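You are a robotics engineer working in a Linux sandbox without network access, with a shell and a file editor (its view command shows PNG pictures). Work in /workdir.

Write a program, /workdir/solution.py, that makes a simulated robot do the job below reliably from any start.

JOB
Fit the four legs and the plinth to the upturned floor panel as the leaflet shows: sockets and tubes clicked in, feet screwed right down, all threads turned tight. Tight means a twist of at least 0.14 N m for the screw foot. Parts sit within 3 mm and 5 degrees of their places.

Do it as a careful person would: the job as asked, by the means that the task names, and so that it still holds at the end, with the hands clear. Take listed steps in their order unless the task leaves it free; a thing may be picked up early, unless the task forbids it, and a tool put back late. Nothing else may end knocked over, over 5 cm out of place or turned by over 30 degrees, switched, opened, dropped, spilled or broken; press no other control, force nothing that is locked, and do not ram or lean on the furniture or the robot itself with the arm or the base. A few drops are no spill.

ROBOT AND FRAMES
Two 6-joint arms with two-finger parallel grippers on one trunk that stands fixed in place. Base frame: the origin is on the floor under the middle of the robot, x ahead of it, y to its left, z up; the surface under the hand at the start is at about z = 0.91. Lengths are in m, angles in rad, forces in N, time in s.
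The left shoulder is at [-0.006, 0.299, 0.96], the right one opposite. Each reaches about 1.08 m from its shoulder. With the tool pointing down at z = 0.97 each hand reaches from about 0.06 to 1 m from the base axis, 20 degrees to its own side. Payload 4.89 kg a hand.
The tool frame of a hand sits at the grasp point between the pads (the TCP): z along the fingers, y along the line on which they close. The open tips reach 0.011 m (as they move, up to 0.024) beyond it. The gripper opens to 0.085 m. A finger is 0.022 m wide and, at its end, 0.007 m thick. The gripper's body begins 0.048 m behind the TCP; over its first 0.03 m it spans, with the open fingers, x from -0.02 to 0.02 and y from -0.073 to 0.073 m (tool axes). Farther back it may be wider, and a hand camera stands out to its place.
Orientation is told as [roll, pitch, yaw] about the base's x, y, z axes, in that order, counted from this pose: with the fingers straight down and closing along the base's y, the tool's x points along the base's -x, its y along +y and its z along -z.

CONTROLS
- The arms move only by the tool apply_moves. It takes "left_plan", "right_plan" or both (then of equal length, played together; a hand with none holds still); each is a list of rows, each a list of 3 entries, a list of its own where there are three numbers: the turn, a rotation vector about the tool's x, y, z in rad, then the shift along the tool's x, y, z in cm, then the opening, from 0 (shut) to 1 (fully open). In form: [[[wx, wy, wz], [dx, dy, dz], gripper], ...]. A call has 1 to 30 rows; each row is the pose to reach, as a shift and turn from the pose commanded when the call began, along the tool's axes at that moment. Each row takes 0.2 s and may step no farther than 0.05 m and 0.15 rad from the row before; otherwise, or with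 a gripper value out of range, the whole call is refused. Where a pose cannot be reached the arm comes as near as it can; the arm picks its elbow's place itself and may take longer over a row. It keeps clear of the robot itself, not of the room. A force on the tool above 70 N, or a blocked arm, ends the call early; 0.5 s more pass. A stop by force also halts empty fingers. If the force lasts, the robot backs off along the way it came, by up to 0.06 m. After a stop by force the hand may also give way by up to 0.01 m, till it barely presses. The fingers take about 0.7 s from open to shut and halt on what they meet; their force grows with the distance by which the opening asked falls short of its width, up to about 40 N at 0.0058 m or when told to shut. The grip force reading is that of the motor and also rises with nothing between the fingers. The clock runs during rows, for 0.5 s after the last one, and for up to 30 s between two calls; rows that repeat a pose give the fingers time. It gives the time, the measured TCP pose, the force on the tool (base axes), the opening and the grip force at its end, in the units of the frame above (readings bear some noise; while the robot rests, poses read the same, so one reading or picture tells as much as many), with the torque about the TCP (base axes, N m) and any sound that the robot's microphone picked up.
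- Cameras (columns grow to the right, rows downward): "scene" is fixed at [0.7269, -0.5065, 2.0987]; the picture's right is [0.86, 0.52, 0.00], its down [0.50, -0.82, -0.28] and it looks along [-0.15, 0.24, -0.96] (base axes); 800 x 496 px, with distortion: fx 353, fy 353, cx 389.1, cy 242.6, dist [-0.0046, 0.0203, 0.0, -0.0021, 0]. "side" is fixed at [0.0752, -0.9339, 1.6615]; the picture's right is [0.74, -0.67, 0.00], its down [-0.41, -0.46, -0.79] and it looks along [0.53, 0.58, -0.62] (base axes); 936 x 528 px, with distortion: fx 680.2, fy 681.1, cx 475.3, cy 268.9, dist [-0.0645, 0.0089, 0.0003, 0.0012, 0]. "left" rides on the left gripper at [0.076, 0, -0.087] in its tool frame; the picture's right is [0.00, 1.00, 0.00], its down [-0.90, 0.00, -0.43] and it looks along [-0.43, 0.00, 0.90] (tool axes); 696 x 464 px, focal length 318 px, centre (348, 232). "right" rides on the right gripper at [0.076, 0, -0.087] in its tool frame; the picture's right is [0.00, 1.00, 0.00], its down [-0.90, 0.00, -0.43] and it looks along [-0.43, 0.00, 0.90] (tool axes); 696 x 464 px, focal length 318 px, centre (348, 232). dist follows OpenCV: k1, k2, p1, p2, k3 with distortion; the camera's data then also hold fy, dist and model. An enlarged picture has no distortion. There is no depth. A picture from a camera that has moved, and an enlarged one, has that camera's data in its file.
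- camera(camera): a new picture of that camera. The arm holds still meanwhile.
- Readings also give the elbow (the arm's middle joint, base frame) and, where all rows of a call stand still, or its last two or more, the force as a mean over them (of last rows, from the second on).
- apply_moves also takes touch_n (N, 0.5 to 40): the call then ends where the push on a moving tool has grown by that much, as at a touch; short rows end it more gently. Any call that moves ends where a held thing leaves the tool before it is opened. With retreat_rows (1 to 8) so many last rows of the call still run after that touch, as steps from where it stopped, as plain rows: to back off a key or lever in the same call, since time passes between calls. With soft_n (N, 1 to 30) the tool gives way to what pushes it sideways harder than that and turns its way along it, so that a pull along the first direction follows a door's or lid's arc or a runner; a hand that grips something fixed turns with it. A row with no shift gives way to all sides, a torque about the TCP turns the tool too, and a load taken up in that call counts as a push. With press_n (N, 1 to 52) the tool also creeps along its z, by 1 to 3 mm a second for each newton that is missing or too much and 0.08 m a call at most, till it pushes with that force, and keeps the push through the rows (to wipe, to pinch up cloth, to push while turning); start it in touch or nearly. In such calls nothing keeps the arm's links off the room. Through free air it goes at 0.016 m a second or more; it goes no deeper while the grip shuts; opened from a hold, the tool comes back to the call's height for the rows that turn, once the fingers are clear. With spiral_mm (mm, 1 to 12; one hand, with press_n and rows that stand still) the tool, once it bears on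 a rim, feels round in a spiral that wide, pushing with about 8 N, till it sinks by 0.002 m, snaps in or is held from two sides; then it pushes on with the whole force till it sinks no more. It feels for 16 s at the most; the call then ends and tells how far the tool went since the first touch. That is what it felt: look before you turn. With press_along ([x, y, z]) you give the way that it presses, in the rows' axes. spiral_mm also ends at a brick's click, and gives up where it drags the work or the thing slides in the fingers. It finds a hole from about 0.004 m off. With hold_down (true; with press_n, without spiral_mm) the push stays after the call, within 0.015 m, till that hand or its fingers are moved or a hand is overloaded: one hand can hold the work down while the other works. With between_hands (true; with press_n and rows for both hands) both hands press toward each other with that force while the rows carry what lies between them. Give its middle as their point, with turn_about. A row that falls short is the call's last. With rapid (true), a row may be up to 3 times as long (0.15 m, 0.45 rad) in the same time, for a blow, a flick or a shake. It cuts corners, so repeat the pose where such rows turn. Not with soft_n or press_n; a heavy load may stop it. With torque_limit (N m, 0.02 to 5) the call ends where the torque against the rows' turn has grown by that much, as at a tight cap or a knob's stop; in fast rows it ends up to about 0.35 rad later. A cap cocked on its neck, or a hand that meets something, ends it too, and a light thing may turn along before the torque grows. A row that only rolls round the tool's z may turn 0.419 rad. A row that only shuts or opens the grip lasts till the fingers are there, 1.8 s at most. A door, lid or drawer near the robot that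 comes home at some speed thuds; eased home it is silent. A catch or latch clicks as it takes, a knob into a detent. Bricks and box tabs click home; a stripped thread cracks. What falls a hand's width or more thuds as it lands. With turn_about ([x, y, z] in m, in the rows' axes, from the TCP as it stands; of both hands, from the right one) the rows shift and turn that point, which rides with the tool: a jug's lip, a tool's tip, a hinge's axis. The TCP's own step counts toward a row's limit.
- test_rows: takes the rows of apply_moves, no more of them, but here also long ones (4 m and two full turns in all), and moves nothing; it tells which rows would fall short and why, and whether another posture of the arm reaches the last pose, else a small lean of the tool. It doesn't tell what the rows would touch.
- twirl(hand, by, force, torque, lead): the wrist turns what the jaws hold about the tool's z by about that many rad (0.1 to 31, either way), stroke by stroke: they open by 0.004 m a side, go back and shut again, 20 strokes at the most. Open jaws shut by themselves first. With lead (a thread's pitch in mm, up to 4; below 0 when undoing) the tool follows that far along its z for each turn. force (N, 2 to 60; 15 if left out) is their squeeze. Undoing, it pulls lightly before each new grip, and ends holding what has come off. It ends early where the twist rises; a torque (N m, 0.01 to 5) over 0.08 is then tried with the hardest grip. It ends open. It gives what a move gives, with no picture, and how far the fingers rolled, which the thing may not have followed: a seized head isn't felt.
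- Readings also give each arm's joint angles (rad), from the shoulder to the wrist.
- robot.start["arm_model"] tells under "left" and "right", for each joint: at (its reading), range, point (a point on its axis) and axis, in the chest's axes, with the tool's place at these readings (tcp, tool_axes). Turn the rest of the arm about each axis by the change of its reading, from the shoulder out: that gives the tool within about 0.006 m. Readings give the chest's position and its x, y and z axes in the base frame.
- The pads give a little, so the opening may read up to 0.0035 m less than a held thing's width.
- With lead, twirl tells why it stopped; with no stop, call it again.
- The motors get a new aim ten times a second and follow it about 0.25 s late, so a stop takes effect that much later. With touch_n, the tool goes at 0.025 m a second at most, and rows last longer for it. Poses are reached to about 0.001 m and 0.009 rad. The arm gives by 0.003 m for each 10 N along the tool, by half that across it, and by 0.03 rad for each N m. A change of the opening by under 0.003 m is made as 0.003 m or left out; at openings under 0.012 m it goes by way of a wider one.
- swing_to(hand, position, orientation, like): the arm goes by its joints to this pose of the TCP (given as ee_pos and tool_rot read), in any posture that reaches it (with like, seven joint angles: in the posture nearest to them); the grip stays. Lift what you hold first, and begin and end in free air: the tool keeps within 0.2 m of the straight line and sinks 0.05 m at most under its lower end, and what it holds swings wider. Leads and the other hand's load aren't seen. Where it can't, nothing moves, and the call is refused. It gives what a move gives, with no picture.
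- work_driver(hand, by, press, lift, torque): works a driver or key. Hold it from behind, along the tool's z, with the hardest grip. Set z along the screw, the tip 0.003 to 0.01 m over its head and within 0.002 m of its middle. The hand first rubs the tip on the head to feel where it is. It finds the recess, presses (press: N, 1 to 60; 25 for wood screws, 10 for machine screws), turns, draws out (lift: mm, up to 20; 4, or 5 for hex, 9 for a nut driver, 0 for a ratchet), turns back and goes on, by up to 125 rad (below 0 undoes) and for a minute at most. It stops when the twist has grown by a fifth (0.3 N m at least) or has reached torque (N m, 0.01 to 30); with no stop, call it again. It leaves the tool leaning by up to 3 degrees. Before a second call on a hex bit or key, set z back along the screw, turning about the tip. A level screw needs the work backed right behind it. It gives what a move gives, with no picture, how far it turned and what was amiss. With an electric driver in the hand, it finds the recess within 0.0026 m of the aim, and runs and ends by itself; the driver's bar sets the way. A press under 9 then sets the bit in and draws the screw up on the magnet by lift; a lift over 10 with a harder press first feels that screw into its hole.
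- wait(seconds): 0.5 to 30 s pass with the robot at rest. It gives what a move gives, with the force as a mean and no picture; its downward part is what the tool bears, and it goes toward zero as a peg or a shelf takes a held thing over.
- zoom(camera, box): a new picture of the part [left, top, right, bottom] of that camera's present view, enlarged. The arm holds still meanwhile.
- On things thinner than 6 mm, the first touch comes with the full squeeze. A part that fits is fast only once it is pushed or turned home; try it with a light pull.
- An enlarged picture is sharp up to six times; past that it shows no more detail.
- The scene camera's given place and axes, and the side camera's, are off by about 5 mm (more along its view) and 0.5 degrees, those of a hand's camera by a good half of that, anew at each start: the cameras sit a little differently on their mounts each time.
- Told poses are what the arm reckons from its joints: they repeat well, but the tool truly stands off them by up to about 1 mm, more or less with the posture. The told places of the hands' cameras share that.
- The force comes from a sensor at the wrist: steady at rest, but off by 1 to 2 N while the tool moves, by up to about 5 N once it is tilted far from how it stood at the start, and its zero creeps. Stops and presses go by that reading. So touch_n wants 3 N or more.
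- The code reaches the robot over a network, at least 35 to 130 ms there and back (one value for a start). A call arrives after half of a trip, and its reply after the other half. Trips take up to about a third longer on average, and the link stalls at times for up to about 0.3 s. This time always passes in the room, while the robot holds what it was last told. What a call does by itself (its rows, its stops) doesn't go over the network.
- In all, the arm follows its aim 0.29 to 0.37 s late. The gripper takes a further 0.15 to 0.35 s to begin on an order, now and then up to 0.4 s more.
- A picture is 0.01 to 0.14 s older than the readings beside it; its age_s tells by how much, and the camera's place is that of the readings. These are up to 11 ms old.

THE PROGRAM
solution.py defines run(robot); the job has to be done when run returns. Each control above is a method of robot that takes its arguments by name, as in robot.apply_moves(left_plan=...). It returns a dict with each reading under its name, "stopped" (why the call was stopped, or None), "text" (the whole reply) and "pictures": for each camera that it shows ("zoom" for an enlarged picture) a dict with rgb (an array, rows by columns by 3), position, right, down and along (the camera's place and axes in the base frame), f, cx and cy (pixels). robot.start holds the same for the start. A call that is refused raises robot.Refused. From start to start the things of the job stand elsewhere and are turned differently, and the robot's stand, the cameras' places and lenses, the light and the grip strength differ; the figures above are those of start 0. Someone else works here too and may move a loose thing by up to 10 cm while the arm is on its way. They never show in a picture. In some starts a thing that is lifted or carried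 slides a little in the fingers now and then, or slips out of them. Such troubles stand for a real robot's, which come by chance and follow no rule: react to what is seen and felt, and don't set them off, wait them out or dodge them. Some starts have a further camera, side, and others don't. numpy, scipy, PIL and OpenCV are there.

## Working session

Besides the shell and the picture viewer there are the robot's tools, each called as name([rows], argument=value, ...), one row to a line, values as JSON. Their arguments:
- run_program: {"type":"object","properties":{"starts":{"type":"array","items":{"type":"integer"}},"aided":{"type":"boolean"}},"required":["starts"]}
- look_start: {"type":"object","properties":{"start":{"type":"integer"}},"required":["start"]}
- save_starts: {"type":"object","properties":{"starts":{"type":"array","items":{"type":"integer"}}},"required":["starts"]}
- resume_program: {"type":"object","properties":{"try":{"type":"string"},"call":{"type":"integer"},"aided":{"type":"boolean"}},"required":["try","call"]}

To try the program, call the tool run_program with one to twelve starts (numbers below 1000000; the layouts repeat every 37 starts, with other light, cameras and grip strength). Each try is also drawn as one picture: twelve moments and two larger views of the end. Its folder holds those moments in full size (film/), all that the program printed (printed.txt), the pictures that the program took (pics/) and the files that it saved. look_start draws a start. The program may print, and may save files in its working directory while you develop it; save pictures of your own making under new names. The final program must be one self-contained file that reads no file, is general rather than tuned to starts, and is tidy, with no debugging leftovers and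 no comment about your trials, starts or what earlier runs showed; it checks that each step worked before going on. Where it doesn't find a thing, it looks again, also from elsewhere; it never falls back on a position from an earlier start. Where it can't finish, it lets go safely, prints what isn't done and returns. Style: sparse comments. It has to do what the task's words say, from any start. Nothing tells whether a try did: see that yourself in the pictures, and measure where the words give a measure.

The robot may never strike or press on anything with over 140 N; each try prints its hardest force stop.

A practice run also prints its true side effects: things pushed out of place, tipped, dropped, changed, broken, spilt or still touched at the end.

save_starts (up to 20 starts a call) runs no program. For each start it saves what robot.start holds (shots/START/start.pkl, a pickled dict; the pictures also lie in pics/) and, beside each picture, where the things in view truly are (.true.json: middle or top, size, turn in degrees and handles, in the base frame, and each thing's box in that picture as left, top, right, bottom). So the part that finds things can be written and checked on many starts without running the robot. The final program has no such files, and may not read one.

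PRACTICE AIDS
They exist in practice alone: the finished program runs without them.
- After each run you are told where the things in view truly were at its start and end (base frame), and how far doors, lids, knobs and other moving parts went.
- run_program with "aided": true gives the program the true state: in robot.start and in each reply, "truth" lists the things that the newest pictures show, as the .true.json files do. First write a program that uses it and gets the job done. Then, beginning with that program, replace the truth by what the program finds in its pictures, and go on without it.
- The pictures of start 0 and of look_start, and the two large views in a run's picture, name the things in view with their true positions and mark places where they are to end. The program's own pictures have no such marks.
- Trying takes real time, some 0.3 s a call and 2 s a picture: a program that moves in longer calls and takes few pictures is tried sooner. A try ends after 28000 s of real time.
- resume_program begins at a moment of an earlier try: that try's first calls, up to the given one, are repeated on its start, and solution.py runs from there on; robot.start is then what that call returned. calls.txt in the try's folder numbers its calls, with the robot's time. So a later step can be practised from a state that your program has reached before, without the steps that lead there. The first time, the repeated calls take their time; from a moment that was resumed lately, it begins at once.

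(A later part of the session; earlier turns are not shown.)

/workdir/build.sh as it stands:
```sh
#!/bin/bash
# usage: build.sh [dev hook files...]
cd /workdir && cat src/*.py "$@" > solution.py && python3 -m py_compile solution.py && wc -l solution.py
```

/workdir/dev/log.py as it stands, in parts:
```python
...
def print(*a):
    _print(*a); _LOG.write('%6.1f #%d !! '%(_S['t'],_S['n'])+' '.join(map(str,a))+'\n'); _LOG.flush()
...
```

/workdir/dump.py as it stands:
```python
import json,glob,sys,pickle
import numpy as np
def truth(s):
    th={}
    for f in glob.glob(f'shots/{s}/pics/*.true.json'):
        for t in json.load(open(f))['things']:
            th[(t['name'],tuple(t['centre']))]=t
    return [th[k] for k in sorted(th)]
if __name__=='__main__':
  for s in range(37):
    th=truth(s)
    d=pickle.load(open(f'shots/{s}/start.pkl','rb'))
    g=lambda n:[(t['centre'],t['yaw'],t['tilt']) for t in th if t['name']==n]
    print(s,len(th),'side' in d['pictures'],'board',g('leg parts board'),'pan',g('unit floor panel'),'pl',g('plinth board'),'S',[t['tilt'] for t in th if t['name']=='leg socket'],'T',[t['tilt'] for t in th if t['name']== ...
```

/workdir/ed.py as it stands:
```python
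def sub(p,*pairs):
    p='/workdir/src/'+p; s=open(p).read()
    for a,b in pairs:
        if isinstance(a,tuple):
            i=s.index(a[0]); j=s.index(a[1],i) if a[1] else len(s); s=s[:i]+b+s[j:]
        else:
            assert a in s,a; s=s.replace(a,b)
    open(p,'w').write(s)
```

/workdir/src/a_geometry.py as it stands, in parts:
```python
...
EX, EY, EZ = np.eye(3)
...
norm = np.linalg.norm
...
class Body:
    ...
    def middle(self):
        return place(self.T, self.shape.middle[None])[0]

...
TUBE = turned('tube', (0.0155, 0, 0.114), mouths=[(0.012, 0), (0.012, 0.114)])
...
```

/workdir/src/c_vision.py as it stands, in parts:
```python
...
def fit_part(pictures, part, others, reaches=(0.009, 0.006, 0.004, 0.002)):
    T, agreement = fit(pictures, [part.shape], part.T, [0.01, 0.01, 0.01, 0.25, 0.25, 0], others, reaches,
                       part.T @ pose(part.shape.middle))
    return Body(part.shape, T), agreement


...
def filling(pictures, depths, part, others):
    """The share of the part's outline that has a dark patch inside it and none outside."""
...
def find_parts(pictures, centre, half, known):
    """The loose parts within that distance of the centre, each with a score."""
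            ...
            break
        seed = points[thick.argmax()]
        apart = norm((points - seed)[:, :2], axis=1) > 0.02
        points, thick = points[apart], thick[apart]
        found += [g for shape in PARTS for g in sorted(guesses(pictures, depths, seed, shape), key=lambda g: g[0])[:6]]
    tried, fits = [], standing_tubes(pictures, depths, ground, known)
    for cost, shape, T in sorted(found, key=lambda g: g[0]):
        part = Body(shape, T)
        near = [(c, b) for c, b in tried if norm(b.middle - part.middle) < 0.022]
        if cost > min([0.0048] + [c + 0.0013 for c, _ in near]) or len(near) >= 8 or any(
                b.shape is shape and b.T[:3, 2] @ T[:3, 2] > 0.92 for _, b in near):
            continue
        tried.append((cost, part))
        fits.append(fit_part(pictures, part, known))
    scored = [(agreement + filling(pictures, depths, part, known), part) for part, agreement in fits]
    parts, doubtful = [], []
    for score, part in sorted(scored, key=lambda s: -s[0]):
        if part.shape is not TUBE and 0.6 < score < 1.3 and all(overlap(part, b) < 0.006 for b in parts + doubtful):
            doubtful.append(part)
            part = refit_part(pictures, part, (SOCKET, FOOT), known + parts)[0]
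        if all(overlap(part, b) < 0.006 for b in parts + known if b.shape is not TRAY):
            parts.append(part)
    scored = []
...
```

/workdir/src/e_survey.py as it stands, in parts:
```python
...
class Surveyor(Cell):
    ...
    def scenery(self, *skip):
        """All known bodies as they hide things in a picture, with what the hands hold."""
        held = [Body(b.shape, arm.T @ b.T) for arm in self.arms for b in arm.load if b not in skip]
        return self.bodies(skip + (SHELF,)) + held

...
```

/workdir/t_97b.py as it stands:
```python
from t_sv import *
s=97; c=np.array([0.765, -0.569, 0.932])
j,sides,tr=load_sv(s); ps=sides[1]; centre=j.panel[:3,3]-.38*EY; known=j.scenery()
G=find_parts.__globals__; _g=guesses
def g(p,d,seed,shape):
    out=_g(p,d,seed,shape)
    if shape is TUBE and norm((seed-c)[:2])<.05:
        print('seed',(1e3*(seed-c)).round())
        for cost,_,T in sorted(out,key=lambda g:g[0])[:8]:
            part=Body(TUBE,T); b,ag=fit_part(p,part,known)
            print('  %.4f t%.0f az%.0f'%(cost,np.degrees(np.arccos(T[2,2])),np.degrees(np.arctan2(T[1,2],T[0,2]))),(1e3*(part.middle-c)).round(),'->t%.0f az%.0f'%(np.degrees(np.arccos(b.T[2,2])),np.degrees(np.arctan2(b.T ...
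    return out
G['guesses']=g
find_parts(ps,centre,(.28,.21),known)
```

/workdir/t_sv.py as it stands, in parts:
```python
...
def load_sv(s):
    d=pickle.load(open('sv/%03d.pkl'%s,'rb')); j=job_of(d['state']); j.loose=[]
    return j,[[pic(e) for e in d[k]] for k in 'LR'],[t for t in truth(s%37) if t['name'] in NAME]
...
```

```bash
cd /workdir && cat src/h_plinth.py src/z_job.py
```

```text
# ---------------------------------------------------------------- the plinth

RING_WIDTH = 0.0415
RING_GRIPS = grid(rad([12, 18, 27, 36, 42, 48, 54, 60, 70]), rad(np.arange(-36, 37, 6)))
PINCHES = grid(rad([0, 10, -10, 20, -20, 35, -35, 45, -45, 50, -50]), rad([90, -90]))
OVER_TUBES = PANEL_Z + LEG.height + 0.016
CLIPS_OVER_TUBES = OVER_TUBES - CLIP_Z + 0.006
PARKS = np.r_[grid([-0.004], [0.1, -0.1, 0.06, -0.06], [0, 0.15, -0.15]),
              grid([-0.03, 0.03, -0.09], [0, 0.05, -0.05], [np.pi / 2, -np.pi / 2]),
              grid([-0.046, 0.092], [0, 0.05, -0.05, 0.09, -0.09], [np.pi])]
STAND_OFF = along(EZ, -0.05)
PLINTH_BALLS = np.concatenate([shape.balls for shape in PLINTH])

# grips: each hand's pose in the plinth's frame. stops: the plinth's poses as the open hands see it,
# as it is gripped, lifted, risen and so on to above the goal, and the goal.
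Carriage = namedtuple('Carriage', 'cost grips width opening stops')


def through(stops, step=0.04, angle=0.13):
    return np.concatenate([stops[:1]] + [line(a, b, step, angle) for a, b in zip(stops, stops[1:])])


def between(tops, z):
    """The plinth's pose at that height with its clips over these two points."""
    return at_height(pose(np.mean(tops, 0), axes(EZ, np.cross(tops[0] - tops[1], EZ))), z)


def unbroken(arm, T):
    """Whether the arm can follow the poses (first axis) without a joint going round."""
    q, within = arm.solve(T)
    return within.all(0) & (np.abs(np.diff(q, axis=0)) < 0.6).all((0, -1))


def plinth_room(T, bodies):
    balls = place(T, PLINTH_BALLS[:, :3])
    return np.min([(b.distance(balls) - PLINTH_BALLS[:, 3]).min(-1) for b in bodies], 0)


class Planner(Screwer):
    """Plans to carry the plinth by its clips with both hands, or by its top edge with one."""

    def ways(self, hook, start, goal):
        level, turn_by = upright(start), rotvec(inv(upright(start)) @ goal)[2]
        for lean, height, share in grid([0, 0.45], [PANEL_Z + 0.035, CLIPS_OVER_TUBES + 0.006, OVER_TUBES + 0.01],
                                        [0, 0.35, 0.7]):
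            turnings = [[at_height(goal, height)]] if abs(turn_by) < 2 else []
            if abs(turn_by) > 0.6 and height > OVER_TUBES:
                for x, y, angle in grid([0, -0.1], [0, 0.1, -0.1], [turn_by, turn_by - 2 * np.pi * np.sign(turn_by)]):
                    spot = at_height(pose(self.panel[:3, 3] + [x, y, 0], level[:3, :3]), height)
                    if abs(angle) < 4:
                        turnings.append([*spot @ turn(EZ, [0, angle / 2, angle]) @ along(EX, -BOARD_X),
                                         at_height(goal, height)])
            for turning in turnings:
                risen = at_height(pose(share * (turning[0] - level)[:3, 3]) @ level, height) @ tipping(lean)
                yield np.array([hook, start, along(EZ, 0.045) @ start, risen, *turning, goal])

    def is_clear(self, stops):
        """Whether the plinth itself touches nothing between going straight up and straight down."""
        way = through(stops[2:-1], 0.025)
        way = way[norm(way[:, :2] - stops[1][:2], axis=(1, 2)) > 0.001]
        return (plinth_room(way, self.bodies(PLINTH + (STAND,))) > 0.006).all()

    def grip_costs(self, arm, G, stops, width, opening, board):
        """The cost of taking the plinth through the stops with each of the grips."""
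        T = through(stops)[:, None] @ G
        T, costs = np.concatenate([T[:1] @ STAND_OFF, T, T[-1:] @ STAND_OFF]), np.full(len(G), np.inf)
        usable = np.flatnonzero(unbroken(arm, T))
        if len(usable):
            T, bodies = T[:, usable], self.bodies(PLINTH)
            room = np.min([arm.clearance(T, width, bodies).min(0),
                           arm.clearance(T[:2], opening, bodies + [Body(BOARD, board)]).min(0),
                           arm.clearance(T[-2:], opening, bodies).min(0)], 0)
            costs[usable] = np.where(room > 0.002, 0.5 * strain(arm, T).max(0) + 100 * (0.009 - room).clip(0), np.inf)
        return costs + self.reluctance(stops[0] @ G)

    def ring_carriages(self, start, goal):
        lean, yaw = RING_GRIPS.T
        left, right = self.arms
        G = {arm: pose((0, arm.side * CLIP_Y, CLIP_Z)) @ turn(EZ, yaw) @ turn(EY, -lean) @ TOP @ along(EZ, -0.006)
             for arm in self.arms}
        if not all(arm.solve(np.array([start, goal])[:, None] @ G[arm])[1].all(0).any() for arm in self.arms):
            return
        opening = RING_WIDTH + 0.018
        for stops in filter(self.is_clear, self.ways(start, start, goal)):
            a, b = (self.grip_costs(arm, G[arm], stops, RING_WIDTH, opening, start) + 2 * np.abs(lean - 0.78)
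                    for arm in self.arms)
            costs = a[:, None] + b + 4 * (0.8 - np.abs(yaw[:, None] - yaw)).clip(0)
            for i, k in zip(*np.unravel_index(np.argsort(costs, None)[:np.isfinite(costs).sum()], costs.shape)):
                if all(left.clearance(T @ G[left][i] @ back, opening, [], right.bulk(T @ G[right][k] @ back)) > 0.012
                       for T in (start, goal) for back in (STAND_OFF, pose())):
                    yield Carriage(costs[i, k], {left: G[left][i], right: G[right][k]}, RING_WIDTH, opening, stops)
                    break

    def pinch_carriages(self, start, goal):
        """A board that faces the robot from too far off is first tipped towards it by the open hand."""
        tilt, side = PINCHES.T
        top = pose((BOARD_X, 0, BOARD_TOP))
        G = top @ along(EZ, 0.009 * np.abs(tilt) - 0.016) @ turn(EX, tilt) @ TOP @ turn(EZ, side) @ along(EZ, -0.005)
        tips = rad([0, 14, 21, 28] if start[0, 0] < -0.8 and start[2, 2] > 0.99 else [0])
        for tip, arm in itertools.product(tips, self.arms):
            tipped, opening = start @ tipping(tip), BOARD_WIDTH + 0.028 + 0.03 * tip
            hook = pose(((start - tipped) @ top)[:3, 3]) @ tipped
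            if arm.solve(np.array([hook, goal])[:, None] @ G)[1].all(0).any():
                for stops in self.ways(hook, tipped, goal):
                    costs = self.grip_costs(arm, G, stops, BOARD_WIDTH, opening, start) + np.abs(tilt) + 4 * tip
                    if costs.min() < np.inf and self.is_clear(stops):
                        yield Carriage(costs.min(), {arm: G[costs.argmin()]}, BOARD_WIDTH, opening, stops)

    def plan_move(self, start, goal):
        for carriages in (self.ring_carriages, self.pinch_carriages):
            found = list(itertools.islice(carriages(start, goal), 3))
            if found:
                return min(found, key=lambda c: c.cost + 0.01 * len(through(c.stops)))
        return None

    def plan_carriage(self):
        """A way to the plinth's seat, or else to a nearer place on the panel, best one that leads on to the seat."""
        seat = self.plinth_seat()
        direct = self.plan_move(self.plinth, seat)
        if direct:
            return direct
        parks = self.panel @ pose(PARKS * [1, 1, 0]) @ turn(EZ, PARKS[:, 2]) @ along(EX, -BOARD_X)
        nearer = None
        for park in parks[plinth_room(parks, self.legs() + self.loose + [SHELF]) > 0.008]:
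            first = self.plan_move(self.plinth, park)
            if first and self.plan_move(park, seat):
                return first
            if first and not nearer and Body(BOARD, park).middle[0] < Body(BOARD, self.plinth).middle[0] - 0.05:
                nearer = first
        if not nearer:
            raise Mishap('the plinth cannot be taken as it is')
        return nearer


class Carrier(Planner):
    """Carries the plinth and slides its clips down over the front tubes."""

    def carry(self, grips, poses, **options):
        """Moves the plinth through these poses; tells whether it got to the end without losing a hand."""
        stopped = self.play({arm: poses @ G for arm, G in grips.items()}, **options)
        self.plinth = poses[-1]
        if stopped:
            reckoned = np.mean([arm.T @ inv(G) for arm, G in grips.items()], 0)
            self.plinth = pose(reckoned[:3, 3], poses[norm(poses - reckoned, axis=(1, 2)).argmin(), :3, :3])
        lost = [arm for arm in grips if not arm.holds]
        if len(lost) == len(grips):
            raise Mishap('the plinth slipped from the fingers')
        if lost:
            self.catch(grips, lost[0])
        return not stopped and not lost

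    def convey(self, grips, stops, step=0.02):
        way = through([self.plinth, *stops], step, 0.07)[1:]
        for _ in range(3):
            if self.carry(grips, way):
                return
            way = way[norm(way - self.plinth, axis=(1, 2)).argmin():]
        raise Mishap('the plinth cannot be carried on')

    def catch(self, grips, arm):
        """Takes a lost clip again and swivels the plinth back in the other hand."""
        holder, carried = self.other(arm), self.plinth
        self.plinth, swivel = None, holder.T @ along(EZ, 0.006)
        self.grip(RING_WIDTH + 0.02, arm)
        self.move(arm, along(EZ, 0.02) @ arm.T @ STAND_OFF, 0.02)
        pictures = [self.picture(hand) for hand in self.arms]
        spread, reaches = (0.004, 0.001, 0.004, 0.02, 0.1, 0.02), (0.012, 0.008, 0.005, 0.003, 0.002)
        starts = swivel @ turn(EY, span(1.0, 0.08)) @ inv(swivel) @ carried
        seen, agreement = best_fit(fit(pictures, PLINTH, T, spread, self.scenery(), reaches, swivel) for T in starts)
        log('swung', agreement, np.degrees(rotvec(inv(swivel) @ seen @ inv(carried) @ swivel)), plinth=seen)
        if agreement < 0.3:
            raise Mishap('the plinth slipped from one hand')
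        self.plinth = seen
        back = swivel @ line(inv(swivel) @ seen @ inv(carried) @ swivel, pose(), 0.01, 0.03) @ inv(swivel) @ carried
        G = grips[arm] @ along(EZ, 0.006) @ turn(EY, span(0.5, 0.1)) @ along(EZ, -0.006)
        costs = self.grip_costs(arm, G, np.array([seen, *back]), RING_WIDTH, arm.opening, seen) + 3 * np.abs(span(0.5, 0.1))
        log('regrip', costs)
        if costs.min() == np.inf:
            raise Mishap('a lost clip cannot be reached')
        grips[arm] = G[costs.argmin()]
        self.travel(arm, seen @ grips[arm] @ STAND_OFF)
        self.check_standing([self.picture(hand) for hand in self.arms], (0.003, 0.003, 0.003, 0.02, 0.02, 0.02))
        if not self.reach({arm: self.plinth @ grips[arm]}, 5):
            raise Mishap('a lost clip could not be reached')
        self.grip(0, arm)
        log('regripped', 1e3 * arm.gap, arm.force)
        if not arm.holds:
            raise Mishap('a lost clip was not gripped')
        self.play({arm: back @ grips[arm]})
        log('swung back', arm.force, holder.force)
        self.plinth = carried

    def check_standing(self, pictures, spread):
        seen, agreement = fit(pictures, PLINTH, self.plinth, spread, self.scenery(*PLINTH), (0.005, 0.003, 0.002, 0.0015))
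        log('standing', agreement, 1e3 * (seen - self.plinth)[:3, 3], np.degrees(rotvec(inv(self.plinth) @ seen)), plinth=seen)
        if agreement < 0.35:
            raise Mishap('the plinth is not where it was')
        self.plinth = seen

    def measure_front_legs(self):
        tops = []
        for hole in (0, 1):
            self.check_leg(hole)
            tops.append(self.seat(TUBE, hole)[:3, 3])
        self.panel = between(tops, PANEL_Z) @ along(EX, -HOLES[0, 0])

    def take_plinth(self, plan):
        """Grips the plinth; gives the plan's stops for where it was seen last."""
        arms, planned, stops = list(plan.grips), self.plinth, plan.stops.copy()
        goals = {arm: stops[0] @ G @ STAND_OFF for arm, G in plan.grips.items()}
        self.tried += [stops[0] @ G for G in plan.grips.values()]
        for arm in self.arms:
            self.clear_away(arm)
        for arm in arms + arms[:1]:
            arm.opening, arm.width = plan.opening, plan.width
            if not arm.is_at(goals[arm]):
                self.travel(arm, goals[arm])
        if not all(arm.is_at(goals[arm]) for arm in arms):
            raise Mishap("the hands are in each other's way")
        self.check_standing([self.picture(arm) for arm in arms],
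                            (0.003, 0.003, 0, 0, 0, 0.01) if arms[1:] else (0.002, 0.002, 0, 0, 0, 0.003))
        stops[:4] = self.plinth @ inv(planned) @ stops[:4]
        if not self.reach({arm: stops[0] @ G for arm, G in plan.grips.items()}, 5):
            raise Mishap('the plinth could not be reached')
        self.play({arm: line(stops[0], stops[1], 0.003) @ G for arm, G in plan.grips.items()})
        self.grip(0, *arms)
        log('gripped', [1e3 * arm.gap for arm in arms], *[arm.force for arm in arms])
        if not all(arm.holds for arm in arms):
            raise Mishap('the plinth was not gripped')
        del self.tried[-len(arms):]
        self.plinth = stops[1]
        return stops

    def clip_views(self, grips):
        """For each clip, pictures of it over its tube: from the hand that holds it, or else from the free hand."""
        if len(grips) == 2:
            return [[self.picture(arm)] for arm in self.arms]
        points = np.array([0.12, 0.14])[:, None, None] * EZ + 0.018 * heading(np.arange(6) * np.pi / 3)
        return [self.watch(self.other(*grips), place(self.panel, HOLES[hole] + points.reshape(-1, 3)), -self.panel[:3, 0],
                           self.plinth_bodies()[:1])
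                for hole in (0, 1)]

    def aim_clips(self, grips):
        """Sees how the plinth hangs in the hands, and gives its pose over the tubes."""
        views = self.clip_views(grips)
        if len(grips) == 2:
            frame, spread = self.plinth @ along(EZ, CLIP_Z), (0.002, 0.001, 0.0005, 0.004, 0.08, 0.012)
            guesses = [along(EX, (a + b) / 2) @ turn(EZ, (a - b) / (2 * CLIP_Y))
                       for a, b in grid(span(0.004, 0.004), span(0.004, 0.004))]
        else:
            frame, spread = self.plinth @ pose((BOARD_X, 0, BOARD_TOP - 0.015)), (0.001, 0.004, 0.004, 0.04, 0.02, 0.01)
            guesses = [along(EZ, drop) @ turn(EX, roll) for drop, roll in grid([0, -0.008], span(0.12, 0.06))]
        starts, reaches = frame @ np.array(guesses) @ inv(frame) @ self.plinth, (0.006, 0.004, 0.002, 0.0015)
        seen, agreement = best_fit(fit(sum(views, []), PLINTH, T, spread, self.legs(), reaches, frame) for T in starts)
        log('hangs', agreement, 1e3 * ((seen - self.plinth) @ [0, 0, CLIP_Z, 1])[:3], np.degrees(rotvec(inv(self.plinth) @ seen)), plinth=seen)
        if agreement > 0.3:
            grips.update({arm: inv(seen) @ self.plinth @ G for arm, G in grips.items()})
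            self.plinth = seen
        tops = []
        for hole, pictures in enumerate(views):
            leg = self.panel @ pose(HOLES[hole])
            top, agreement = fit(pictures, [LEG], leg, (0.003, 0.003, 0, 0, 0, 0), self.plinth_bodies(),
                                 (0.007, 0.005, 0.003, 0.002, 0.001))
            log('top', agreement, 1e3 * (top - leg)[:2, 3])
            tops.append((top if agreement > 0.4 else leg)[:3, 3])
        return between(tops, CLIPS_OVER_TUBES)

    def lower(self, grips, T, force=8):
        """Lowers the plinth to that pose, or until it rests on something; tells how much too high it is."""
        for _ in range(3):
            height = self.plinth[2, 3]
            self.carry(grips, line(self.plinth, along(EZ, -0.005 if len(grips) == 1 else -0.0015) @ T, 0.003), touch_n=force)
            log('lowered plinth', 1e3 * (self.plinth - T)[2, 3], *[arm.force for arm in grips], *[arm.torque for arm in grips])
            if (self.plinth - T)[2, 3] < 0.003 or height - self.plinth[2, 3] < 0.001:
                break
        return (self.plinth - T)[2, 3]

    def slide_on(self, grips):
        for shift in np.array([(0, 0), (0, 0), (1, 0), (-1, 0), (0, 1), (0, -1)]) * 0.0015:
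            for _ in range(2):
                goal = pose((*shift, 0)) @ self.aim_clips(grips)
                before = self.plinth
                self.convey(grips, [goal])
                if norm((goal - before)[:2, 3]) < 0.0025 * (3 - len(grips)):
                    break
            if self.lower(grips, at_height(goal, PANEL_Z), 4 * len(grips)) < 0.012:
                return
            self.convey(grips, [goal], 0.01)
        raise Mishap('the clips do not go over the tubes')

    def stand_down(self, grips, T):
        self.convey(grips, [along(EZ, 0.012) @ T])
        self.lower(grips, T)
        self.plinth = at_height(self.plinth, T[2, 3])

    def release(self, grips):
        for arm in grips:
            arm.opening = arm.width + 0.02
        self.play({arm: [arm.T] for arm in grips})
        self.play({arm: line(arm.T, arm.T @ STAND_OFF, 0.02) for arm in grips})

    def move_plinth(self, plan, onto_tubes):
        stops, grips = self.take_plinth(plan), plan.grips
        try:
            self.convey(grips, stops[2:3], 0.008)
            self.convey(grips, stops[3:-1])
            if not onto_tubes:
                return self.stand_down(grips, stops[-1])
            self.slide_on(grips)
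        except TROUBLES:
            holders = [arm for arm in grips if arm.holds]
            if len(holders) == len(grips):
                self.convey(grips, stops[2:np.abs(stops - self.plinth)[2:-1].max((1, 2)).argmin() + 3][::-1])
                self.stand_down(grips, stops[1])
            elif holders:
                self.move(holders[0], at_height(holders[0].T, TRAY_Z + CLIP_Z), 0.004, touch_n=8)
            raise
        finally:
            self.release(grips)

    def check_plinth(self):
        self.refind_panel()
        seat = self.plinth_seat()
        centre = place(seat, BOARD.middle[None] - [0.03, 0, 0.02])[0]
        pictures = self.plinth_views(self.arm_for(centre - 0.1 * seat[:3, 0]), centre, seat)
        self.follow_panel(pictures)
        seat = self.plinth_seat()
        seen, agreement = fit_plinth(pictures, seat, self.scenery(*PLINTH), (0.004, 0.004, 0.002, 0.02, 0.05, 0.02),
                                     (0.008, 0.005, 0.003, 0.002))
        miss = norm((Body(BOARD, seen).middle - Body(BOARD, seat).middle) * [1, 1, 0.5])
        log('plinth on', agreement, 1e3 * (seen - seat)[:3, 3], np.degrees(rotvec(inv(seat) @ seen)), 1e3 * miss, plinth=seen)
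        if agreement < 0.35 or miss > 0.006:
            raise Mishap('the plinth does not sit in its place')
        self.plinth_fitted = True

    def refind_plinth(self):
        middle = self.panel[:3, 3]
        places = [(middle + 0.3 * EX, 0.22), (middle, 0.15)]
        if self.plinth is not None:
            places.insert(0, (Body(BOARD, self.plinth).middle, 0.12))
        for centre, reach in places:
            pictures = [p for arm in self.arms for p in self.plinth_views(arm, centre * [1, 1, 0] + EZ)]
            if self.spot_plinth(pictures, centre, reach):
                return
        raise Mishap('the plinth was not found')


class Raiser(Carrier):
    """Stands up a plinth that has toppled away from the robot and is too far off to be gripped."""

    def plan_touch(self, arms, spots, way):
        """An arm, its pose with the shut fingertips at one of these spots on the board, and that spot."""
        i, lean, yaw, roll = grid(range(len(spots)), rad([40, 44, 48, 52, 56]), span(0.45, 0.15), [0, np.pi]).T
        spots, level = spots[i.astype(int)], upright(self.plinth)[:3, :3]
        tips = along(EX, np.where(spots[:, 2] < BOARD_TOP, -0.011, 0.011)) @ along(EZ, -tip_reach(0))
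        T = pose(place(self.plinth, spots), level) @ turn(EZ, np.pi + yaw) @ turn(EY, -lean) @ TOP @ tips @ turn(EZ, roll)
        way = pose(way @ level.T)[:, None] @ T
        cost = 6 * np.abs(spots[:, 1]) + 8 * lean + 2 * np.abs(yaw) + self.reluctance(T)
        costs = np.array([np.where(arm.clearance(way, 0, self.bodies(PLINTH), self.other(arm).bulk()).min(0) > 0.01,
                                   cost + strain(arm, T), np.inf) for arm in arms])
        if costs.min() == np.inf:
            raise Mishap('the leaning plinth is out of reach')
        k, best = np.unravel_index(costs.argmin(), costs.shape)
        log('touch', costs.min(), spots[best], np.degrees(lean[best]), yaw[best], roll[best])
        arms[k].opening = 0
        return arms[k], T[best], spots[best]

    def press_edge(self, arm, shift=0.0):
        """Presses along the board on its top edge, and draws the fingertips that far towards its face."""
        rows = blend(arm.T, along(upright(self.plinth)[:3, 0], shift) @ arm.T, 8)
        self.play({arm: rows}, press_n=9, press_along=(-self.plinth[:3, 2] @ arm.T[:3, :3]).tolist(), hold_down=True)

    def draw_upright(self, arm):
        """The board slides until its foot meets something, and then rises; the other hand watches it."""
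        for _ in range(40):
            before, tilt = arm.T, tilt_of(self.plinth)
            if tilt > -0.015:
                return
            self.press_edge(arm, min(0.008, 0.002 - tilt * BOARD_TOP))
            moved = (arm.T - before)[:3, 3]
            starts = (pose(moved * [1, 1, 0]) @ self.plinth,
                      self.plinth @ inv(tipping(tilt)) @ tipping(tilt + moved @ self.plinth[:3, 0] / BOARD_TOP))
            pictures = [self.picture(self.other(arm))]
            self.plinth, agreement = best_fit(fit_leaning(pictures, T, self.scenery(*PLINTH)) for T in starts)
            tip = inv(self.plinth) @ arm.T @ [-0.011 * np.sign(arm.T[2, 0]), 0, tip_reach(0), 1]
            log('step', agreement, np.degrees([tilt_of(self.plinth), self.plinth[2, 1]]), arm.force, 1e3 * (tip[:3] - [BOARD_X, 0, BOARD_TOP]), 1e3 * (self.plinth @ [BOARD_X, 0, 0, 1])[:3], plinth=self.plinth)
            if agreement < 0.35 or tip[0] > BOARD_X + 0.012:
                break
        raise Mishap('the plinth did not come upright')

    def bear_on_edge(self, arm, T):
        self.move(arm, along(EZ, -0.006) @ T, 0.003, touch_n=3)
        self.press_edge(arm)

    def raise_plinth(self):
        """The drawn end may ride up on the stand, so it is pushed back while the other hand steadies the far end."""
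        for arm in self.arms:
            self.clear_away(arm)
        way = np.array([0.02 * EZ, 0 * EZ, 0.14 * EX + 0.03 * EZ])
        arm, T, spot = self.plan_touch(self.arms, grid([BOARD_X - 0.002], span(0.16, 0.02), [BOARD_TOP]), way)
        other, end = self.other(arm), np.copysign([0.12, 0.14, 0.16, 0.18], spot[1])
        self.tried.append(T)
        self.travel(arm, along(EZ, 0.02) @ T)
        if not self.look(other, Body(BOARD, self.plinth).middle, np.array([-0.15, 0.3 * other.side, 0.25])):
            raise Mishap('the leaning plinth cannot be watched')
        self.bear_on_edge(arm, T)
        self.draw_upright(arm)
        T = self.plan_touch([other], grid([BOARD_X], -end, [BOARD_TOP]), way[:2])[1]
        self.travel(other, along(EZ, 0.02) @ T)
        self.bear_on_edge(other, T)
        self.move(arm, along(EZ, 0.03) @ arm.T, 0.005)
        log('propped', other.force, plinth=self.plinth)
        T = self.plan_touch([arm], grid([BOARD_X + BOARD_WIDTH / 2], end, [0.045]), np.array([0.02 * EX, -0.01 * EX]))[1]
        ahead = upright(self.plinth)[:3, 0]
        self.travel(arm, along(ahead, 0.02) @ T)
        self.move(arm, along(ahead, -0.01) @ T, 0.002, touch_n=12)
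        log('pushed', arm.force, other.force, 1e3 * (arm.T - T)[:3, 3])
        self.move(arm, along(ahead, 0.02) @ T, 0.01)
        self.move(other, along(EZ, 0.03) @ other.T, 0.002)
        self.plinth = at_height(upright(self.plinth), TABLE_Z)

# ---------------------------------------------------------------- the job

class Job(Raiser):

    def recover(self):
        """Gets the hands free and away from the work after a mishap."""
        for arm in self.arms:
            if arm.load and not arm.holds:
                arm.load = []
                self.disturbed.append(arm.T[:3, 3])
            if not arm.load and arm.opening == 0:
                self.grip(arm.gap + 0.014, arm)
        for arm in self.arms:
            if arm.T[2, 3] < 1.15:
                self.move(arm, along(EZ, 0.05) @ arm.T if arm.load else arm.T @ along(EZ, -0.04), 0.01, touch_n=15)

    def persist(self, step, done, mishaps):
        for _ in range(4 * mishaps):
            if done():
                return
            try:
                step()
            except TROUBLES as mishap:
                log('trouble', __import__('traceback').format_exc()[-400:] if isinstance(mishap, ValueError) else '')
                print(f'Trying again: {mishap}.')
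                self.recover()
                mishaps -= 1
                if not mishaps:
                    break
        if not done():
            raise Mishap('too many tries')

    def advance(self, shape):
        for arm in self.arms:
            if arm.load:
                return self.lay_down(arm)
        standing = [hole for hole in self.fitted[shape] if (shape, hole) not in self.secured]
        if not standing:
            self.fit_next(shape)
        elif shape is FOOT:
            self.screw_down(standing[0])
        elif self.press_home(shape, standing[0]):
            self.secured.add((shape, standing[0]))

    def fit_all(self, shape):
        self.persist(lambda: self.advance(shape), lambda: all((shape, h) in self.secured for h in range(len(HOLES))), 10)

    def advance_plinth(self):
        self.refind_panel()
        self.refind_plinth()
        if tilt_of(self.plinth) < ON_CLIPS / 2:
            return self.raise_plinth()
        self.measure_front_legs()
        plan = self.plan_carriage()
        onto_tubes = np.allclose(plan.stops[-1], self.plinth_seat())
        log('carriage', plan.cost, *[a.name for a in plan.grips], [np.degrees(np.arccos(-G[2, 2] * 0.99999)) for G in plan.grips.values()], onto_tubes=onto_tubes)
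        self.move_plinth(plan, onto_tubes)
        if onto_tubes:
            self.check_plinth()

    def finish(self):
        """Lays down what is held, takes the hands away and tells what is not done."""
        for arm in self.arms:
            with contextlib.suppress(*TROUBLES):
                if arm.load:
                    self.lay_down(arm)
            with contextlib.suppress(*TROUBLES):
                self.clear_away(arm)
        undone = [f'{shape.name} {hole + 1}' for shape in PARTS
                  for hole in range(len(HOLES)) if (shape, hole) not in self.secured]
        undone += [] if self.plinth_fitted else ['plinth']
        print('Not done: ' + ', '.join(undone) + '.' if undone else 'All parts are fitted.')


def run(robot):
    job = Job(robot)
    try:
        job.persist(job.take_stock, lambda: job.panel is not None and not job.shifted, 3)
        job.fit_all(SOCKET)
        job.fit_all(TUBE)
        job.persist(job.advance_plinth, lambda: job.plinth_fitted, 6)
        job.fit_all(FOOT)
    except (Impasse, *TROUBLES) as mishap:
        print(f'Giving up: {mishap}.')
    job.finish()
```

```bash
cd /workdir && python3 - <<'E'
from ed import sub
sub('c_vision.py',("""        near = [(c, b) for c, b in tried if norm(b.middle - part.middle) < 0.022]
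        if cost > min([0.0048] + [c + 0.0013 for c, _ in near]) or len(near) >= 8 or any(
                b.shape is shape and b.T[:3, 2] @ T[:3, 2] > 0.92 for _, b in near):
            continue
        tried.append((cost, part))
        fits.append(fit_part(pictures, part, known))
""","""        near = [(c, b, alike) for c, b, alike in tried if norm(b.middle - part.middle) < 0.022]
        if cost > min([0.0048] + [c + 0.0013 for c, _, _ in near]) or len(near) >= 8 or any(
                b.shape is shape and b.T[:3, 2] @ T[:3, 2] > alike for _, b, alike in near):
            continue
        fits.append(fit_part(pictures, part, known))
        tried.append((cost, part, 0.99 if shape is TUBE and fits[-1][1] < 0.7 else 0.92))
"""))
E
./build.sh; (OMP_NUM_THREADS=1 python3 t_sv.py 97 64 & OMP_NUM_THREADS=1 python3 t_sv.py 175 60; wait)
```

```text
2249 solution.py
175 35s min1.1
97 36s min1.5
64 39s min1.1 MISS tube[0.685, 0.495, 0.926] t90
60 59s min1.2
```

```bash
cd /workdir && sed -e 's/s=97; c=np.array(\[0.765, -0.569, 0.932\])/s=64; c=np.array([0.685, 0.495, 0.926])/' -e 's/sides\[1\]/sides[0]/' -e 's/-.38\*EY/+.38*EY/' t_97b.py > t_64.py && python3 t_64.py; grep "^64 " /tmp/sv0.txt; grep -n "list_parts" -A22 src/e_survey.py | sed -n 1,90p
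```

```text
seed [-19. -13.  23.]
  0.0025 t60 az180 [ -4. -18.  26.] ->t73 az170 [-2. -8. 10.] 0.68 0.35
  0.0026 t90 az160 [-29. -10.  16.] ->t88 az157 [-24. -12.  21.] 0.57 0.29
  0.0027 t90 az130 [-28.  12.  26.] ->t84 az137 [-30.   4.  28.] 0.41 0.21
  0.0027 t90 az150 [-41.  -1.  25.] ->t93 az149 [-39.  -6.  25.] 0.49 0.26
  0.0027 t60 az150 [-14.  -5.  43.] ->t63 az143 [-19.  -6.  46.] 0.35 0.19
  0.0027 t90 az140 [-35.   7.  26.] ->t87 az143 [-36.  -1.  28.] 0.42 0.23
  0.0028 t0 az0 [-19.  -8.  67.] ->t3 az140 [-20.  -6.  66.] 0.32 0.21
  0.0029 t60 az-30 [-36.   8.  26.] ->t67 az-18 [-39.   6.  25.] 0.29 0.13
seed [ 1. -9. 11.]
  0.0024 t90 az150 [-3.  4. -1.] ->t97 az145 [-2.  3.  0.] 0.84 0.4
  0.0025 t60 az180 [ -4. -19.  26.] ->t73 az170 [-2. -9. 10.] 0.68 0.35
  0.0026 t60 az150 [ 1.  2. 26.] ->t61 az150 [-0. -0. 25.] 0.43 0.24
  0.0026 t90 az160 [-26. -10.  16.] ->t88 az156 [-24. -12.  21.] 0.58 0.28
  0.0026 t90 az140 [-4.  8.  8.] ->t98 az144 [-2.  3.  0.] 0.84 0.4
  0.0026 t60 az60 [ 5. 17. 43.] ->t67 az62 [ 3. 16. 45.] 0.33 0.2
  0.0028 t90 az100 [ 6. 17. 26.] ->t101 az96 [ 6. 10. 23.] 0.32 0.19
  0.0028 t90 az110 [-3. 16. 26.] ->t90 az102 [ 2. 10. 28.] 0.35 0.17
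seed [  9. -29.  23.]
  0.0025 t60 az180 [ -6. -19.  26.] ->t66 az179 [ -3. -17.  18.] 0.64 0.34
  0.0028 t0 az0 [ 34. -19.  49.] ->t8 az63 [ 36. -16.  49.] 0.35 0.17
  0.0029 t60 az0 [ 34. -19.  52.] ->t61 az3 [ 32. -19.  50.] 0.26 0.16
  0.0034 t60 az150 [-8. -8. 43.] ->t53 az161 [-3. -9. 37.] 0.42 0.23
  0.0035 t60 az-150 [25. -8. 52.] ->t60 az-154 [ 24. -11.  57.] 0.19 0.15
  0.0038 t90 az150 [-8. -8.  7.] ->t97 az144 [-2.  3.  0.] 0.83 0.4
  0.0039 t60 az-30 [-8. -8. 34.] ->t61 az-33 [-5. -6. 30.] 0.38 0.14
  0.0039 t90 az170 [-14. -15.   7.] ->t84 az167 [ -9. -10.   8.] 0.45 0.18
seed [ 29. -25.  11.]
  0.0029 t60 az0 [ 34. -20.  52.] ->t62 az3 [ 34. -18.  48.] 0.26 0.16
  0.0029 t0 az0 [ 34. -25.  58.] ->t2 az9 [ 33. -25.  53.] 0.33 0.14
  0.0030 t90 az20 [49. -7. 25.] ->t88 az23 [ 46. -10.  25.] 0.3 0.14
  0.0031 t60 az30 [45. -4. 43.] ->t85 az32 [48. -8. 33.] 0.31 0.16
  0.0031 t60 az-150 [45. -4. 34.] ->t59 az-147 [41. -9. 35.] 0.3 0.11
  0.0031 t90 az10 [ 47. -12.  26.] ->t87 az15 [ 44. -11.  27.] 0.28 0.16
  0.0034 t60 az60 [33.  1. 43.] ->t58 az60 [31. -1. 48.] 0.35 0.16
  0.0035 t60 az180 [  4. -15.  26.] ->t60 az180 [ -2. -19.  23.] 0.55 0.32
seed [-39. -21.  38.]
  0.0028 t90 az160 [-59.  -3.  25.] ->t108 az144 [-59.   1.  21.] 0.35 0.16
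  0.0028 t60 az180 [-24. -26.  43.] ->t74 az169 [-29. -22.  35.] 0.57 0.27
  0.0029 t0 az0 [-14. -11.  67.] ->t3 az165 [-20.  -7.  67.] 0.31 0.2
  0.0029 t60 az-30 [-58.  -4.  52.] ->t61 az-28 [-63.   1.  49.] 0.18 0.16
  0.0029 t90 az170 [-63. -12.  25.] ->t98 az160 [-64.  -7.  28.] 0.34 0.15
  0.0031 t60 az-150 [-31.  -5.  52.] ->t63 az-159 [-29.  -5.  53.] 0.28 0.15
  0.0032 t90 az150 [-56.  -0.  25.] ->t87 az153 [-55.   5.  23.] 0.37 0.22
  0.0032 t60 az0 [-59. -11.  52.] ->t59 az1 [-60.  -9.  53.] 0.23 0.16
seed [-15. -33.  38.]
  0.0026 t60 az180 [ -5. -23.  26.] ->t63 az-176 [ -5. -22.  23.] 0.6 0.34
  0.0029 t0 az0 [ 10. -23.  67.] ->t1 az-26 [ 17. -22.  59.] 0.37 0.16
  0.0032 t90 az160 [-31. -17.  25.] ->t87 az158 [-24. -13.  23.] 0.57 0.27
  0.0036 t90 az150 [-32. -12.  25.] ->t93 az150 [-25. -10.  22.] 0.55 0.28
  0.0037 t60 az150 [-28. -15.  52.] ->t60 az159 [-25. -18.  47.] 0.4 0.21
  0.0037 t60 az-30 [-34. -16.  43.] ->t64 az-25 [-41. -15.  42.] 0.29 0.12
  0.0038 t90 az170 [-38. -19.  16.] ->t87 az170 [-35. -14.  17.] 0.3 0.09
  0.0039 t60 az-60 [-19.  -7.  26.] ->t65 az-56 [-13.  -3.  11.] 0.56 0.29
seed [21. -5. -1.]
  0.0025 t90 az140 [-2.  7.  8.] ->t97 az144 [-2.  4.  0.] 0.83 0.4
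  0.0025 t90 az150 [-1.  7. -1.] ->t97 az145 [-2.  3.  0.] 0.83 0.4
  0.0026 t60 az60 [35. 10. 34.] ->t65 az65 [30.  5. 39.] 0.36 0.14
  0.0026 t60 az150 [ 1.  0. 26.] ->t60 az150 [-1. -1. 26.] 0.4 0.24
  0.0027 t60 az180 [ -4. -15.  26.] ->t63 az178 [ -3. -17.  21.] 0.56 0.34
  0.0027 t60 az120 [11. 12. 34.] ->t66 az117 [13. 12. 27.] 0.37 0.21
  0.0027 t90 az130 [ 5. 14.  8.] ->t83 az131 [ 5. 12.  9.] 0.43 0.23
  0.0028 t90 az120 [ 8. 16.  8.] ->t91 az121 [ 7. 11.  6.] 0.41 0.22
seed [41. -9. -1.]
  0.0026 t60 az60 [40.  9. 34.] ->t65 az63 [36.  4. 38.] 0.33 0.15
  0.0028 t90 az80 [35. 17. 16.] ->t89 az81 [40. 20.  8.] 0.35 0.17
  0.0028 t60 az-30 [33.  7. 52.] ->t53 az-27 [37. -1. 48.] 0.51 0.18
  0.0028 t90 az70 [40. 18. 16.] ->t94 az65 [43. 14. 13.] 0.39 0.18
  0.0029 t90 az10 [24. -2. 26.] ->t88 az14 [26.  1. 22.] 0.28 0.15
  0.0029 t60 az90 [31. 16. 34.] ->t55 az96 [29. 13. 35.] 0.34 0.2
  0.0029 t0 az0 [ 36. -19.  49.] ->t5 az60 [ 35. -19.  49.] 0.37 0.17
  0.0029 t90 az60 [42. 13. 17.] ->t94 az60 [42. 11. 16.] 0.37 0.18
64 39s min1.1 MISS tube[0.658, -0.315, 0.976] t0 MISS tube[0.685, 0.495, 0.926] t90
46:            self.list_parts(pictures, middle + 0.38 * arm.side * EY)
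47-        self.shifted = False
48-
49-    def spot_plinth(self, pictures, centre, reach):
50-        others, agreement = self.scenery(*PLINTH), 0
51-        if self.plinth is not None:
52-            plinth, agreement = fit_plinth(pictures, upright(self.plinth), others)
53-        if agreement < 0.4:
54-            on_panel = Body(PANEL, self.panel).distance(np.array([(*centre[:2], PANEL_Z)]))[0] < 0.001
55-            plinth, agreement = find_plinth(pictures, centre, (PANEL_Z,) if on_panel else (TRAY_Z, TABLE_Z), reach, others)
56-        if agreement <= 0.35:
57-            leaning, match = find_leaning(pictures, centre, reach, others)
58-            if match > 0.62:
59-                plinth, agreement = leaning, match
60-        log('plinth', agreement, plinth[:3, 3], np.degrees(rotvec(plinth)), plinth=plinth)
61-        if agreement > 0.35:
62-            self.plinth = plinth
63-        return agreement > 0.35
64-
65:    def list_parts(self, pictures, centre, half=(0.28, 0.21)):
66-        self.loose = [b for b in self.loose if (np.abs(b.middle - centre)[:2] > half).any()]
67-        for score, part in find_parts(pictures, centre, half, self.scenery()) if len(pictures) > 1 else ():
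68-            if score > (1.2 if any(norm(part.middle - spot) < 0.03 for spot in self.vacant) else 0.7):
69-                part.score = score
70-                self.loose.append(part)
71-        ranked = sorted(self.loose, key=lambda b: -b.score)
72-        self.loose = [b for shape in PARTS for b in [b for b in ranked if b.shape is shape][:self.lacking(shape)]]
73-        log('listed', centre, found=[(b.shape.name, round(b.score, 2)) for b in self.loose])
74-
75-    def lacking(self, shape):
76-        return len(HOLES) - len(self.fitted[shape]) - sum(b.shape is shape for arm in self.arms for b in arm.load)
77-
78-    def look_over(self, centre, half=(0.2, 0.2)):
79:        self.list_parts(self.ground_views(centre), centre, half)
80-
81-    def update_stock(self, shape):
82-        """Looks again where something went amiss, and all over the table if no such part is known."""
83-        if self.disturbed:
84-            self.refind_panel()
85-        if self.shifted:
86-            self.survey()
87-        while self.disturbed:
88-            self.look_over(self.disturbed.pop())
89-        for spot in np.r_[SEARCH_SPOTS, SEARCH_SPOTS - 0.1]:
90-            if any(b.shape is shape for b in self.loose):
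91-                break
92-            self.look_over(self.panel[:3, 3] + [*spot, 0], (0.28, 0.21))
93-        if not any(b.shape is shape for b in self.loose):
94-            raise Impasse(f'no {shape.name} was found')
95-
96-    def doubt(self, part, why):
97-        self.disturbed.append(part.middle)
98-        return Mishap(f'a {part.shape.name} {why}')
99-
100-    def inspect(self, arm, part):
101-        """Measures a loose part from nearby."""
```

```bash
cd /workdir && cat > t_64b.py <<'E'
from t_sv import *
s=64; c=np.array([0.685, 0.495, 0.926])
j,sides,tr=load_sv(s); ps=sides[0]; centre=j.panel[:3,3]+.38*EY; known=j.scenery()
G=find_parts.__globals__; _f=fit_part
def f(p,part,o,*a):
    b,ag=_f(p,part,o,*a)
    if norm((part.middle-c)[:2])<.05 and sys._getframe(1).f_code.co_name=='find_parts':
        fr=sys._getframe(1).f_locals
        print(part.shape.name,round(fr.get('cost',0),4),'t%.0f'%np.degrees(np.arccos(part.T[2,2])),(1e3*(part.middle-c)).round(),'->t%.0f'%np.degrees(np.arccos(b.T[2,2])),(1e3*(b.middle-c)).round(),round(ag,2),round(filling(p,fr['depths'],b,known),2))
    return b,ag
G['fit_part']=f
for sc,b in find_parts(ps,centre,(.28,.21),known): print(round(sc,2),b.shape.name,b.middle.round(3))
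print([(t['name'],t['centre']) for t in tr if t['centre'][1]>0])
E
python3 t_64b.py
```

```text
tube 0.0024 t90 [-3.  4. -1.] ->t97 [-2.  3.  0.] 0.84 0.4
foot 0.0024 t90 [ 24. -15.   8.] ->t89 [ 25. -16.   4.] 0.5 0.23
tube 0.0025 t60 [ -6. -19.  26.] ->t66 [ -3. -17.  18.] 0.64 0.34
foot 0.0025 t70 [ 22. -16.  12.] ->t76 [ 24. -17.   6.] 0.51 0.22
foot 0.0025 t47 [ 31. -15.  18.] ->t50 [ 33. -15.  14.] 0.31 0.19
tube 0.0026 t60 [40.  9. 34.] ->t65 [36.  4. 38.] 0.33 0.15
tube 0.0026 t60 [ 1.  2. 26.] ->t61 [-0. -0. 25.] 0.43 0.24
tube 0.0026 t90 [-26. -10.  16.] ->t88 [-24. -12.  21.] 0.58 0.28
foot 0.0026 t47 [-10.   3.  18.] ->t55 [-7.  7. 14.] 0.29 0.19
tube 0.0026 t60 [ 5. 17. 43.] ->t67 [ 3. 16. 45.] 0.33 0.2
foot 0.0027 t70 [-31.  -3.  21.] ->t74 [-32.  -8.  26.] 0.41 0.24
foot 0.0027 t70 [28. -9. 12.] ->t77 [ 29. -16.  16.] 0.31 0.17
foot 0.0027 t110 [26.  1. 15.] ->t121 [27. -4. 15.] 0.41 0.21
tube 0.0027 t90 [-28.  12.  26.] ->t84 [-30.   4.  28.] 0.41 0.21
foot 0.0027 t70 [ 39. -13.  12.] ->t55 [ 37. -15.  10.] 0.37 0.17
foot 0.0027 t25 [-3.  8. 12.] ->t25 [-3. 10. 10.] 0.29 0.2
socket 0.0027 t110 [-29.   2.  28.] ->t110 [-27.  -2.  28.] 0.41 0.22
foot 0.0027 t47 [12. -0. 10.] ->t47 [13.  3.  9.] 0.32 0.18
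tube 0.0027 t60 [11. 12. 34.] ->t66 [13. 12. 27.] 0.37 0.21
socket 0.0027 t47 [-29.  -7.  28.] ->t43 [-30. -12.  34.] 0.34 0.2
tube 0.0027 t90 [-41.  -1.  25.] ->t93 [-39.  -6.  25.] 0.49 0.26
foot 0.0027 t110 [ 6.  4. 23.] ->t110 [ 2.  8. 21.] 0.31 0.2
foot 0.0027 t25 [36.  6. 38.] ->t14 [38.  2. 42.] 0.31 0.15
tube 0.0027 t60 [-14.  -5.  43.] ->t63 [-19.  -6.  46.] 0.35 0.19
tube 0.0027 t90 [-35.   7.  26.] ->t87 [-36.  -1.  28.] 0.42 0.23
foot 0.0028 t47 [46. -1. 36.] ->t41 [49. -1. 32.] 0.27 0.15
socket 0.0028 t110 [-30.  -3.  37.] ->t122 [-34.  -3.  34.] 0.42 0.23
foot 0.0028 t110 [-0.  2. 23.] ->t107 [-1.  5. 20.] 0.29 0.18
socket 0.0028 t47 [  6. -14.  19.] ->t53 [  7. -20.  22.] 0.36 0.16
foot 0.0028 t110 [-18.  -2.  41.] ->t113 [-21.   5.  34.] 0.36 0.21
socket 0.0028 t110 [17. 12. 37.] ->t111 [22. 13. 37.] 0.27 0.15
foot 0.0028 t70 [-6.  5. 12.] ->t69 [-14.  -2.  17.] 0.35 0.19
socket 0.0028 t47 [31. 10. 37.] ->t53 [36. 12. 36.] 0.38 0.15
socket 0.0028 t90 [-24. -11.  38.] ->t91 [-27. -16.  42.] 0.37 0.19
socket 0.0028 t110 [44. -6. 37.] ->t105 [43. -5. 38.] 0.41 0.14
socket 0.0028 t145 [28.  9. 40.] ->t158 [33. 10. 40.] 0.36 0.15
socket 0.0028 t25 [28. -5.  6.] ->t16 [ 24. -14.  11.] 0.38 0.22
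tube 0.0028 t90 [35. 17. 16.] ->t89 [40. 20.  8.] 0.35 0.17
tube 0.0028 t60 [33.  7. 52.] ->t53 [37. -1. 48.] 0.51 0.18
tube 0.0028 t60 [-24. -26.  43.] ->t74 [-29. -22.  35.] 0.57 0.27
tube 0.0028 t90 [40. 18. 16.] ->t94 [43. 14. 13.] 0.39 0.18
socket 0.0028 t70 [-40.  -5.  40.] ->t67 [-39.  -4.  39.] 0.37 0.21
socket 0.0028 t47 [ 12. -14.  28.] ->t39 [ 16. -14.  22.] 0.32 0.18
socket 0.0028 t110 [  3. -15.  37.] ->t107 [  8. -18.  31.] 0.35 0.19
tube 0.0028 t0 [ 34. -19.  49.] ->t8 [ 36. -16.  49.] 0.35 0.17
socket 0.0028 t70 [ -0. -18.  31.] ->t69 [  5. -17.  24.] 0.41 0.21
foot 0.0029 t180 [ 24. -19.  35.] ->t167 [ 28. -15.  27.] 0.46 0.22
tube 0.0029 t0 [-14. -11.  67.] ->t3 [-20.  -7.  67.] 0.31 0.2
socket 0.0029 t110 [44.  8. 37.] ->t107 [40.  8. 40.] 0.27 0.14
tube 0.0029 t60 [ 34. -20.  52.] ->t62 [ 34. -18.  48.] 0.26 0.16
foot 0.0029 t25 [ -8. -19.  38.] ->t27 [ -5. -20.  37.] 0.28 0.18
tube 0.0029 t0 [ 10. -23.  67.] ->t1 [ 17. -22.  59.] 0.37 0.16
tube 0.003 t90 [49. -7. 25.] ->t88 [ 46. -10.  25.] 0.3 0.14
tube 0.0031 t60 [-31.  -5.  52.] ->t63 [-29.  -5.  53.] 0.28 0.15
tube 0.0031 t60 [45. -4. 34.] ->t59 [41. -9. 35.] 0.3 0.11
tube 0.0031 t90 [ 47. -12.  26.] ->t87 [ 44. -11.  27.] 0.28 0.16
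tube 0.0035 t60 [25. -8. 52.] ->t60 [ 24. -11.  57.] 0.19 0.15
tube 0.0037 t60 [-34. -16.  43.] ->t64 [-41. -15.  42.] 0.29 0.12
tube 0.007 t97 [-2.  3.  0.] ->t93 [-2.  4.  0.] 0.46 0.4
tube 0.007 t74 [-29. -22.  35.] ->t74 [-28. -23.  35.] 0.35 0.26
socket 0.007 t105 [43. -5. 38.] ->t104 [43. -5. 38.] 0.15 0.14
1.77 foot [0.626 0.291 0.944]
1.58 tube [0.543 0.197 0.937]
1.52 socket [0.422 0.336 0.94 ]
1.37 socket [0.429 0.195 0.942]
0.47 tube [0.683 0.499 0.926]
1.12 foot [0.777 0.25  0.928]
0.23 tube [0.657 0.472 0.961]
0.3 socket [0.728 0.49  0.964]
0.02 socket [0.398 0.349 0.97 ]
[('leg socket', [0.423, 0.336, 0.938]), ('leg socket', [0.428, 0.195, 0.94]), ('leg tube', [0.545, 0.197, 0.935]), ('leg tube', [0.685, 0.495, 0.926]), ('screw foot', [0.628, 0.29, 0.944]), ('screw foot', [0.778, 0.249, 0.929])]
```

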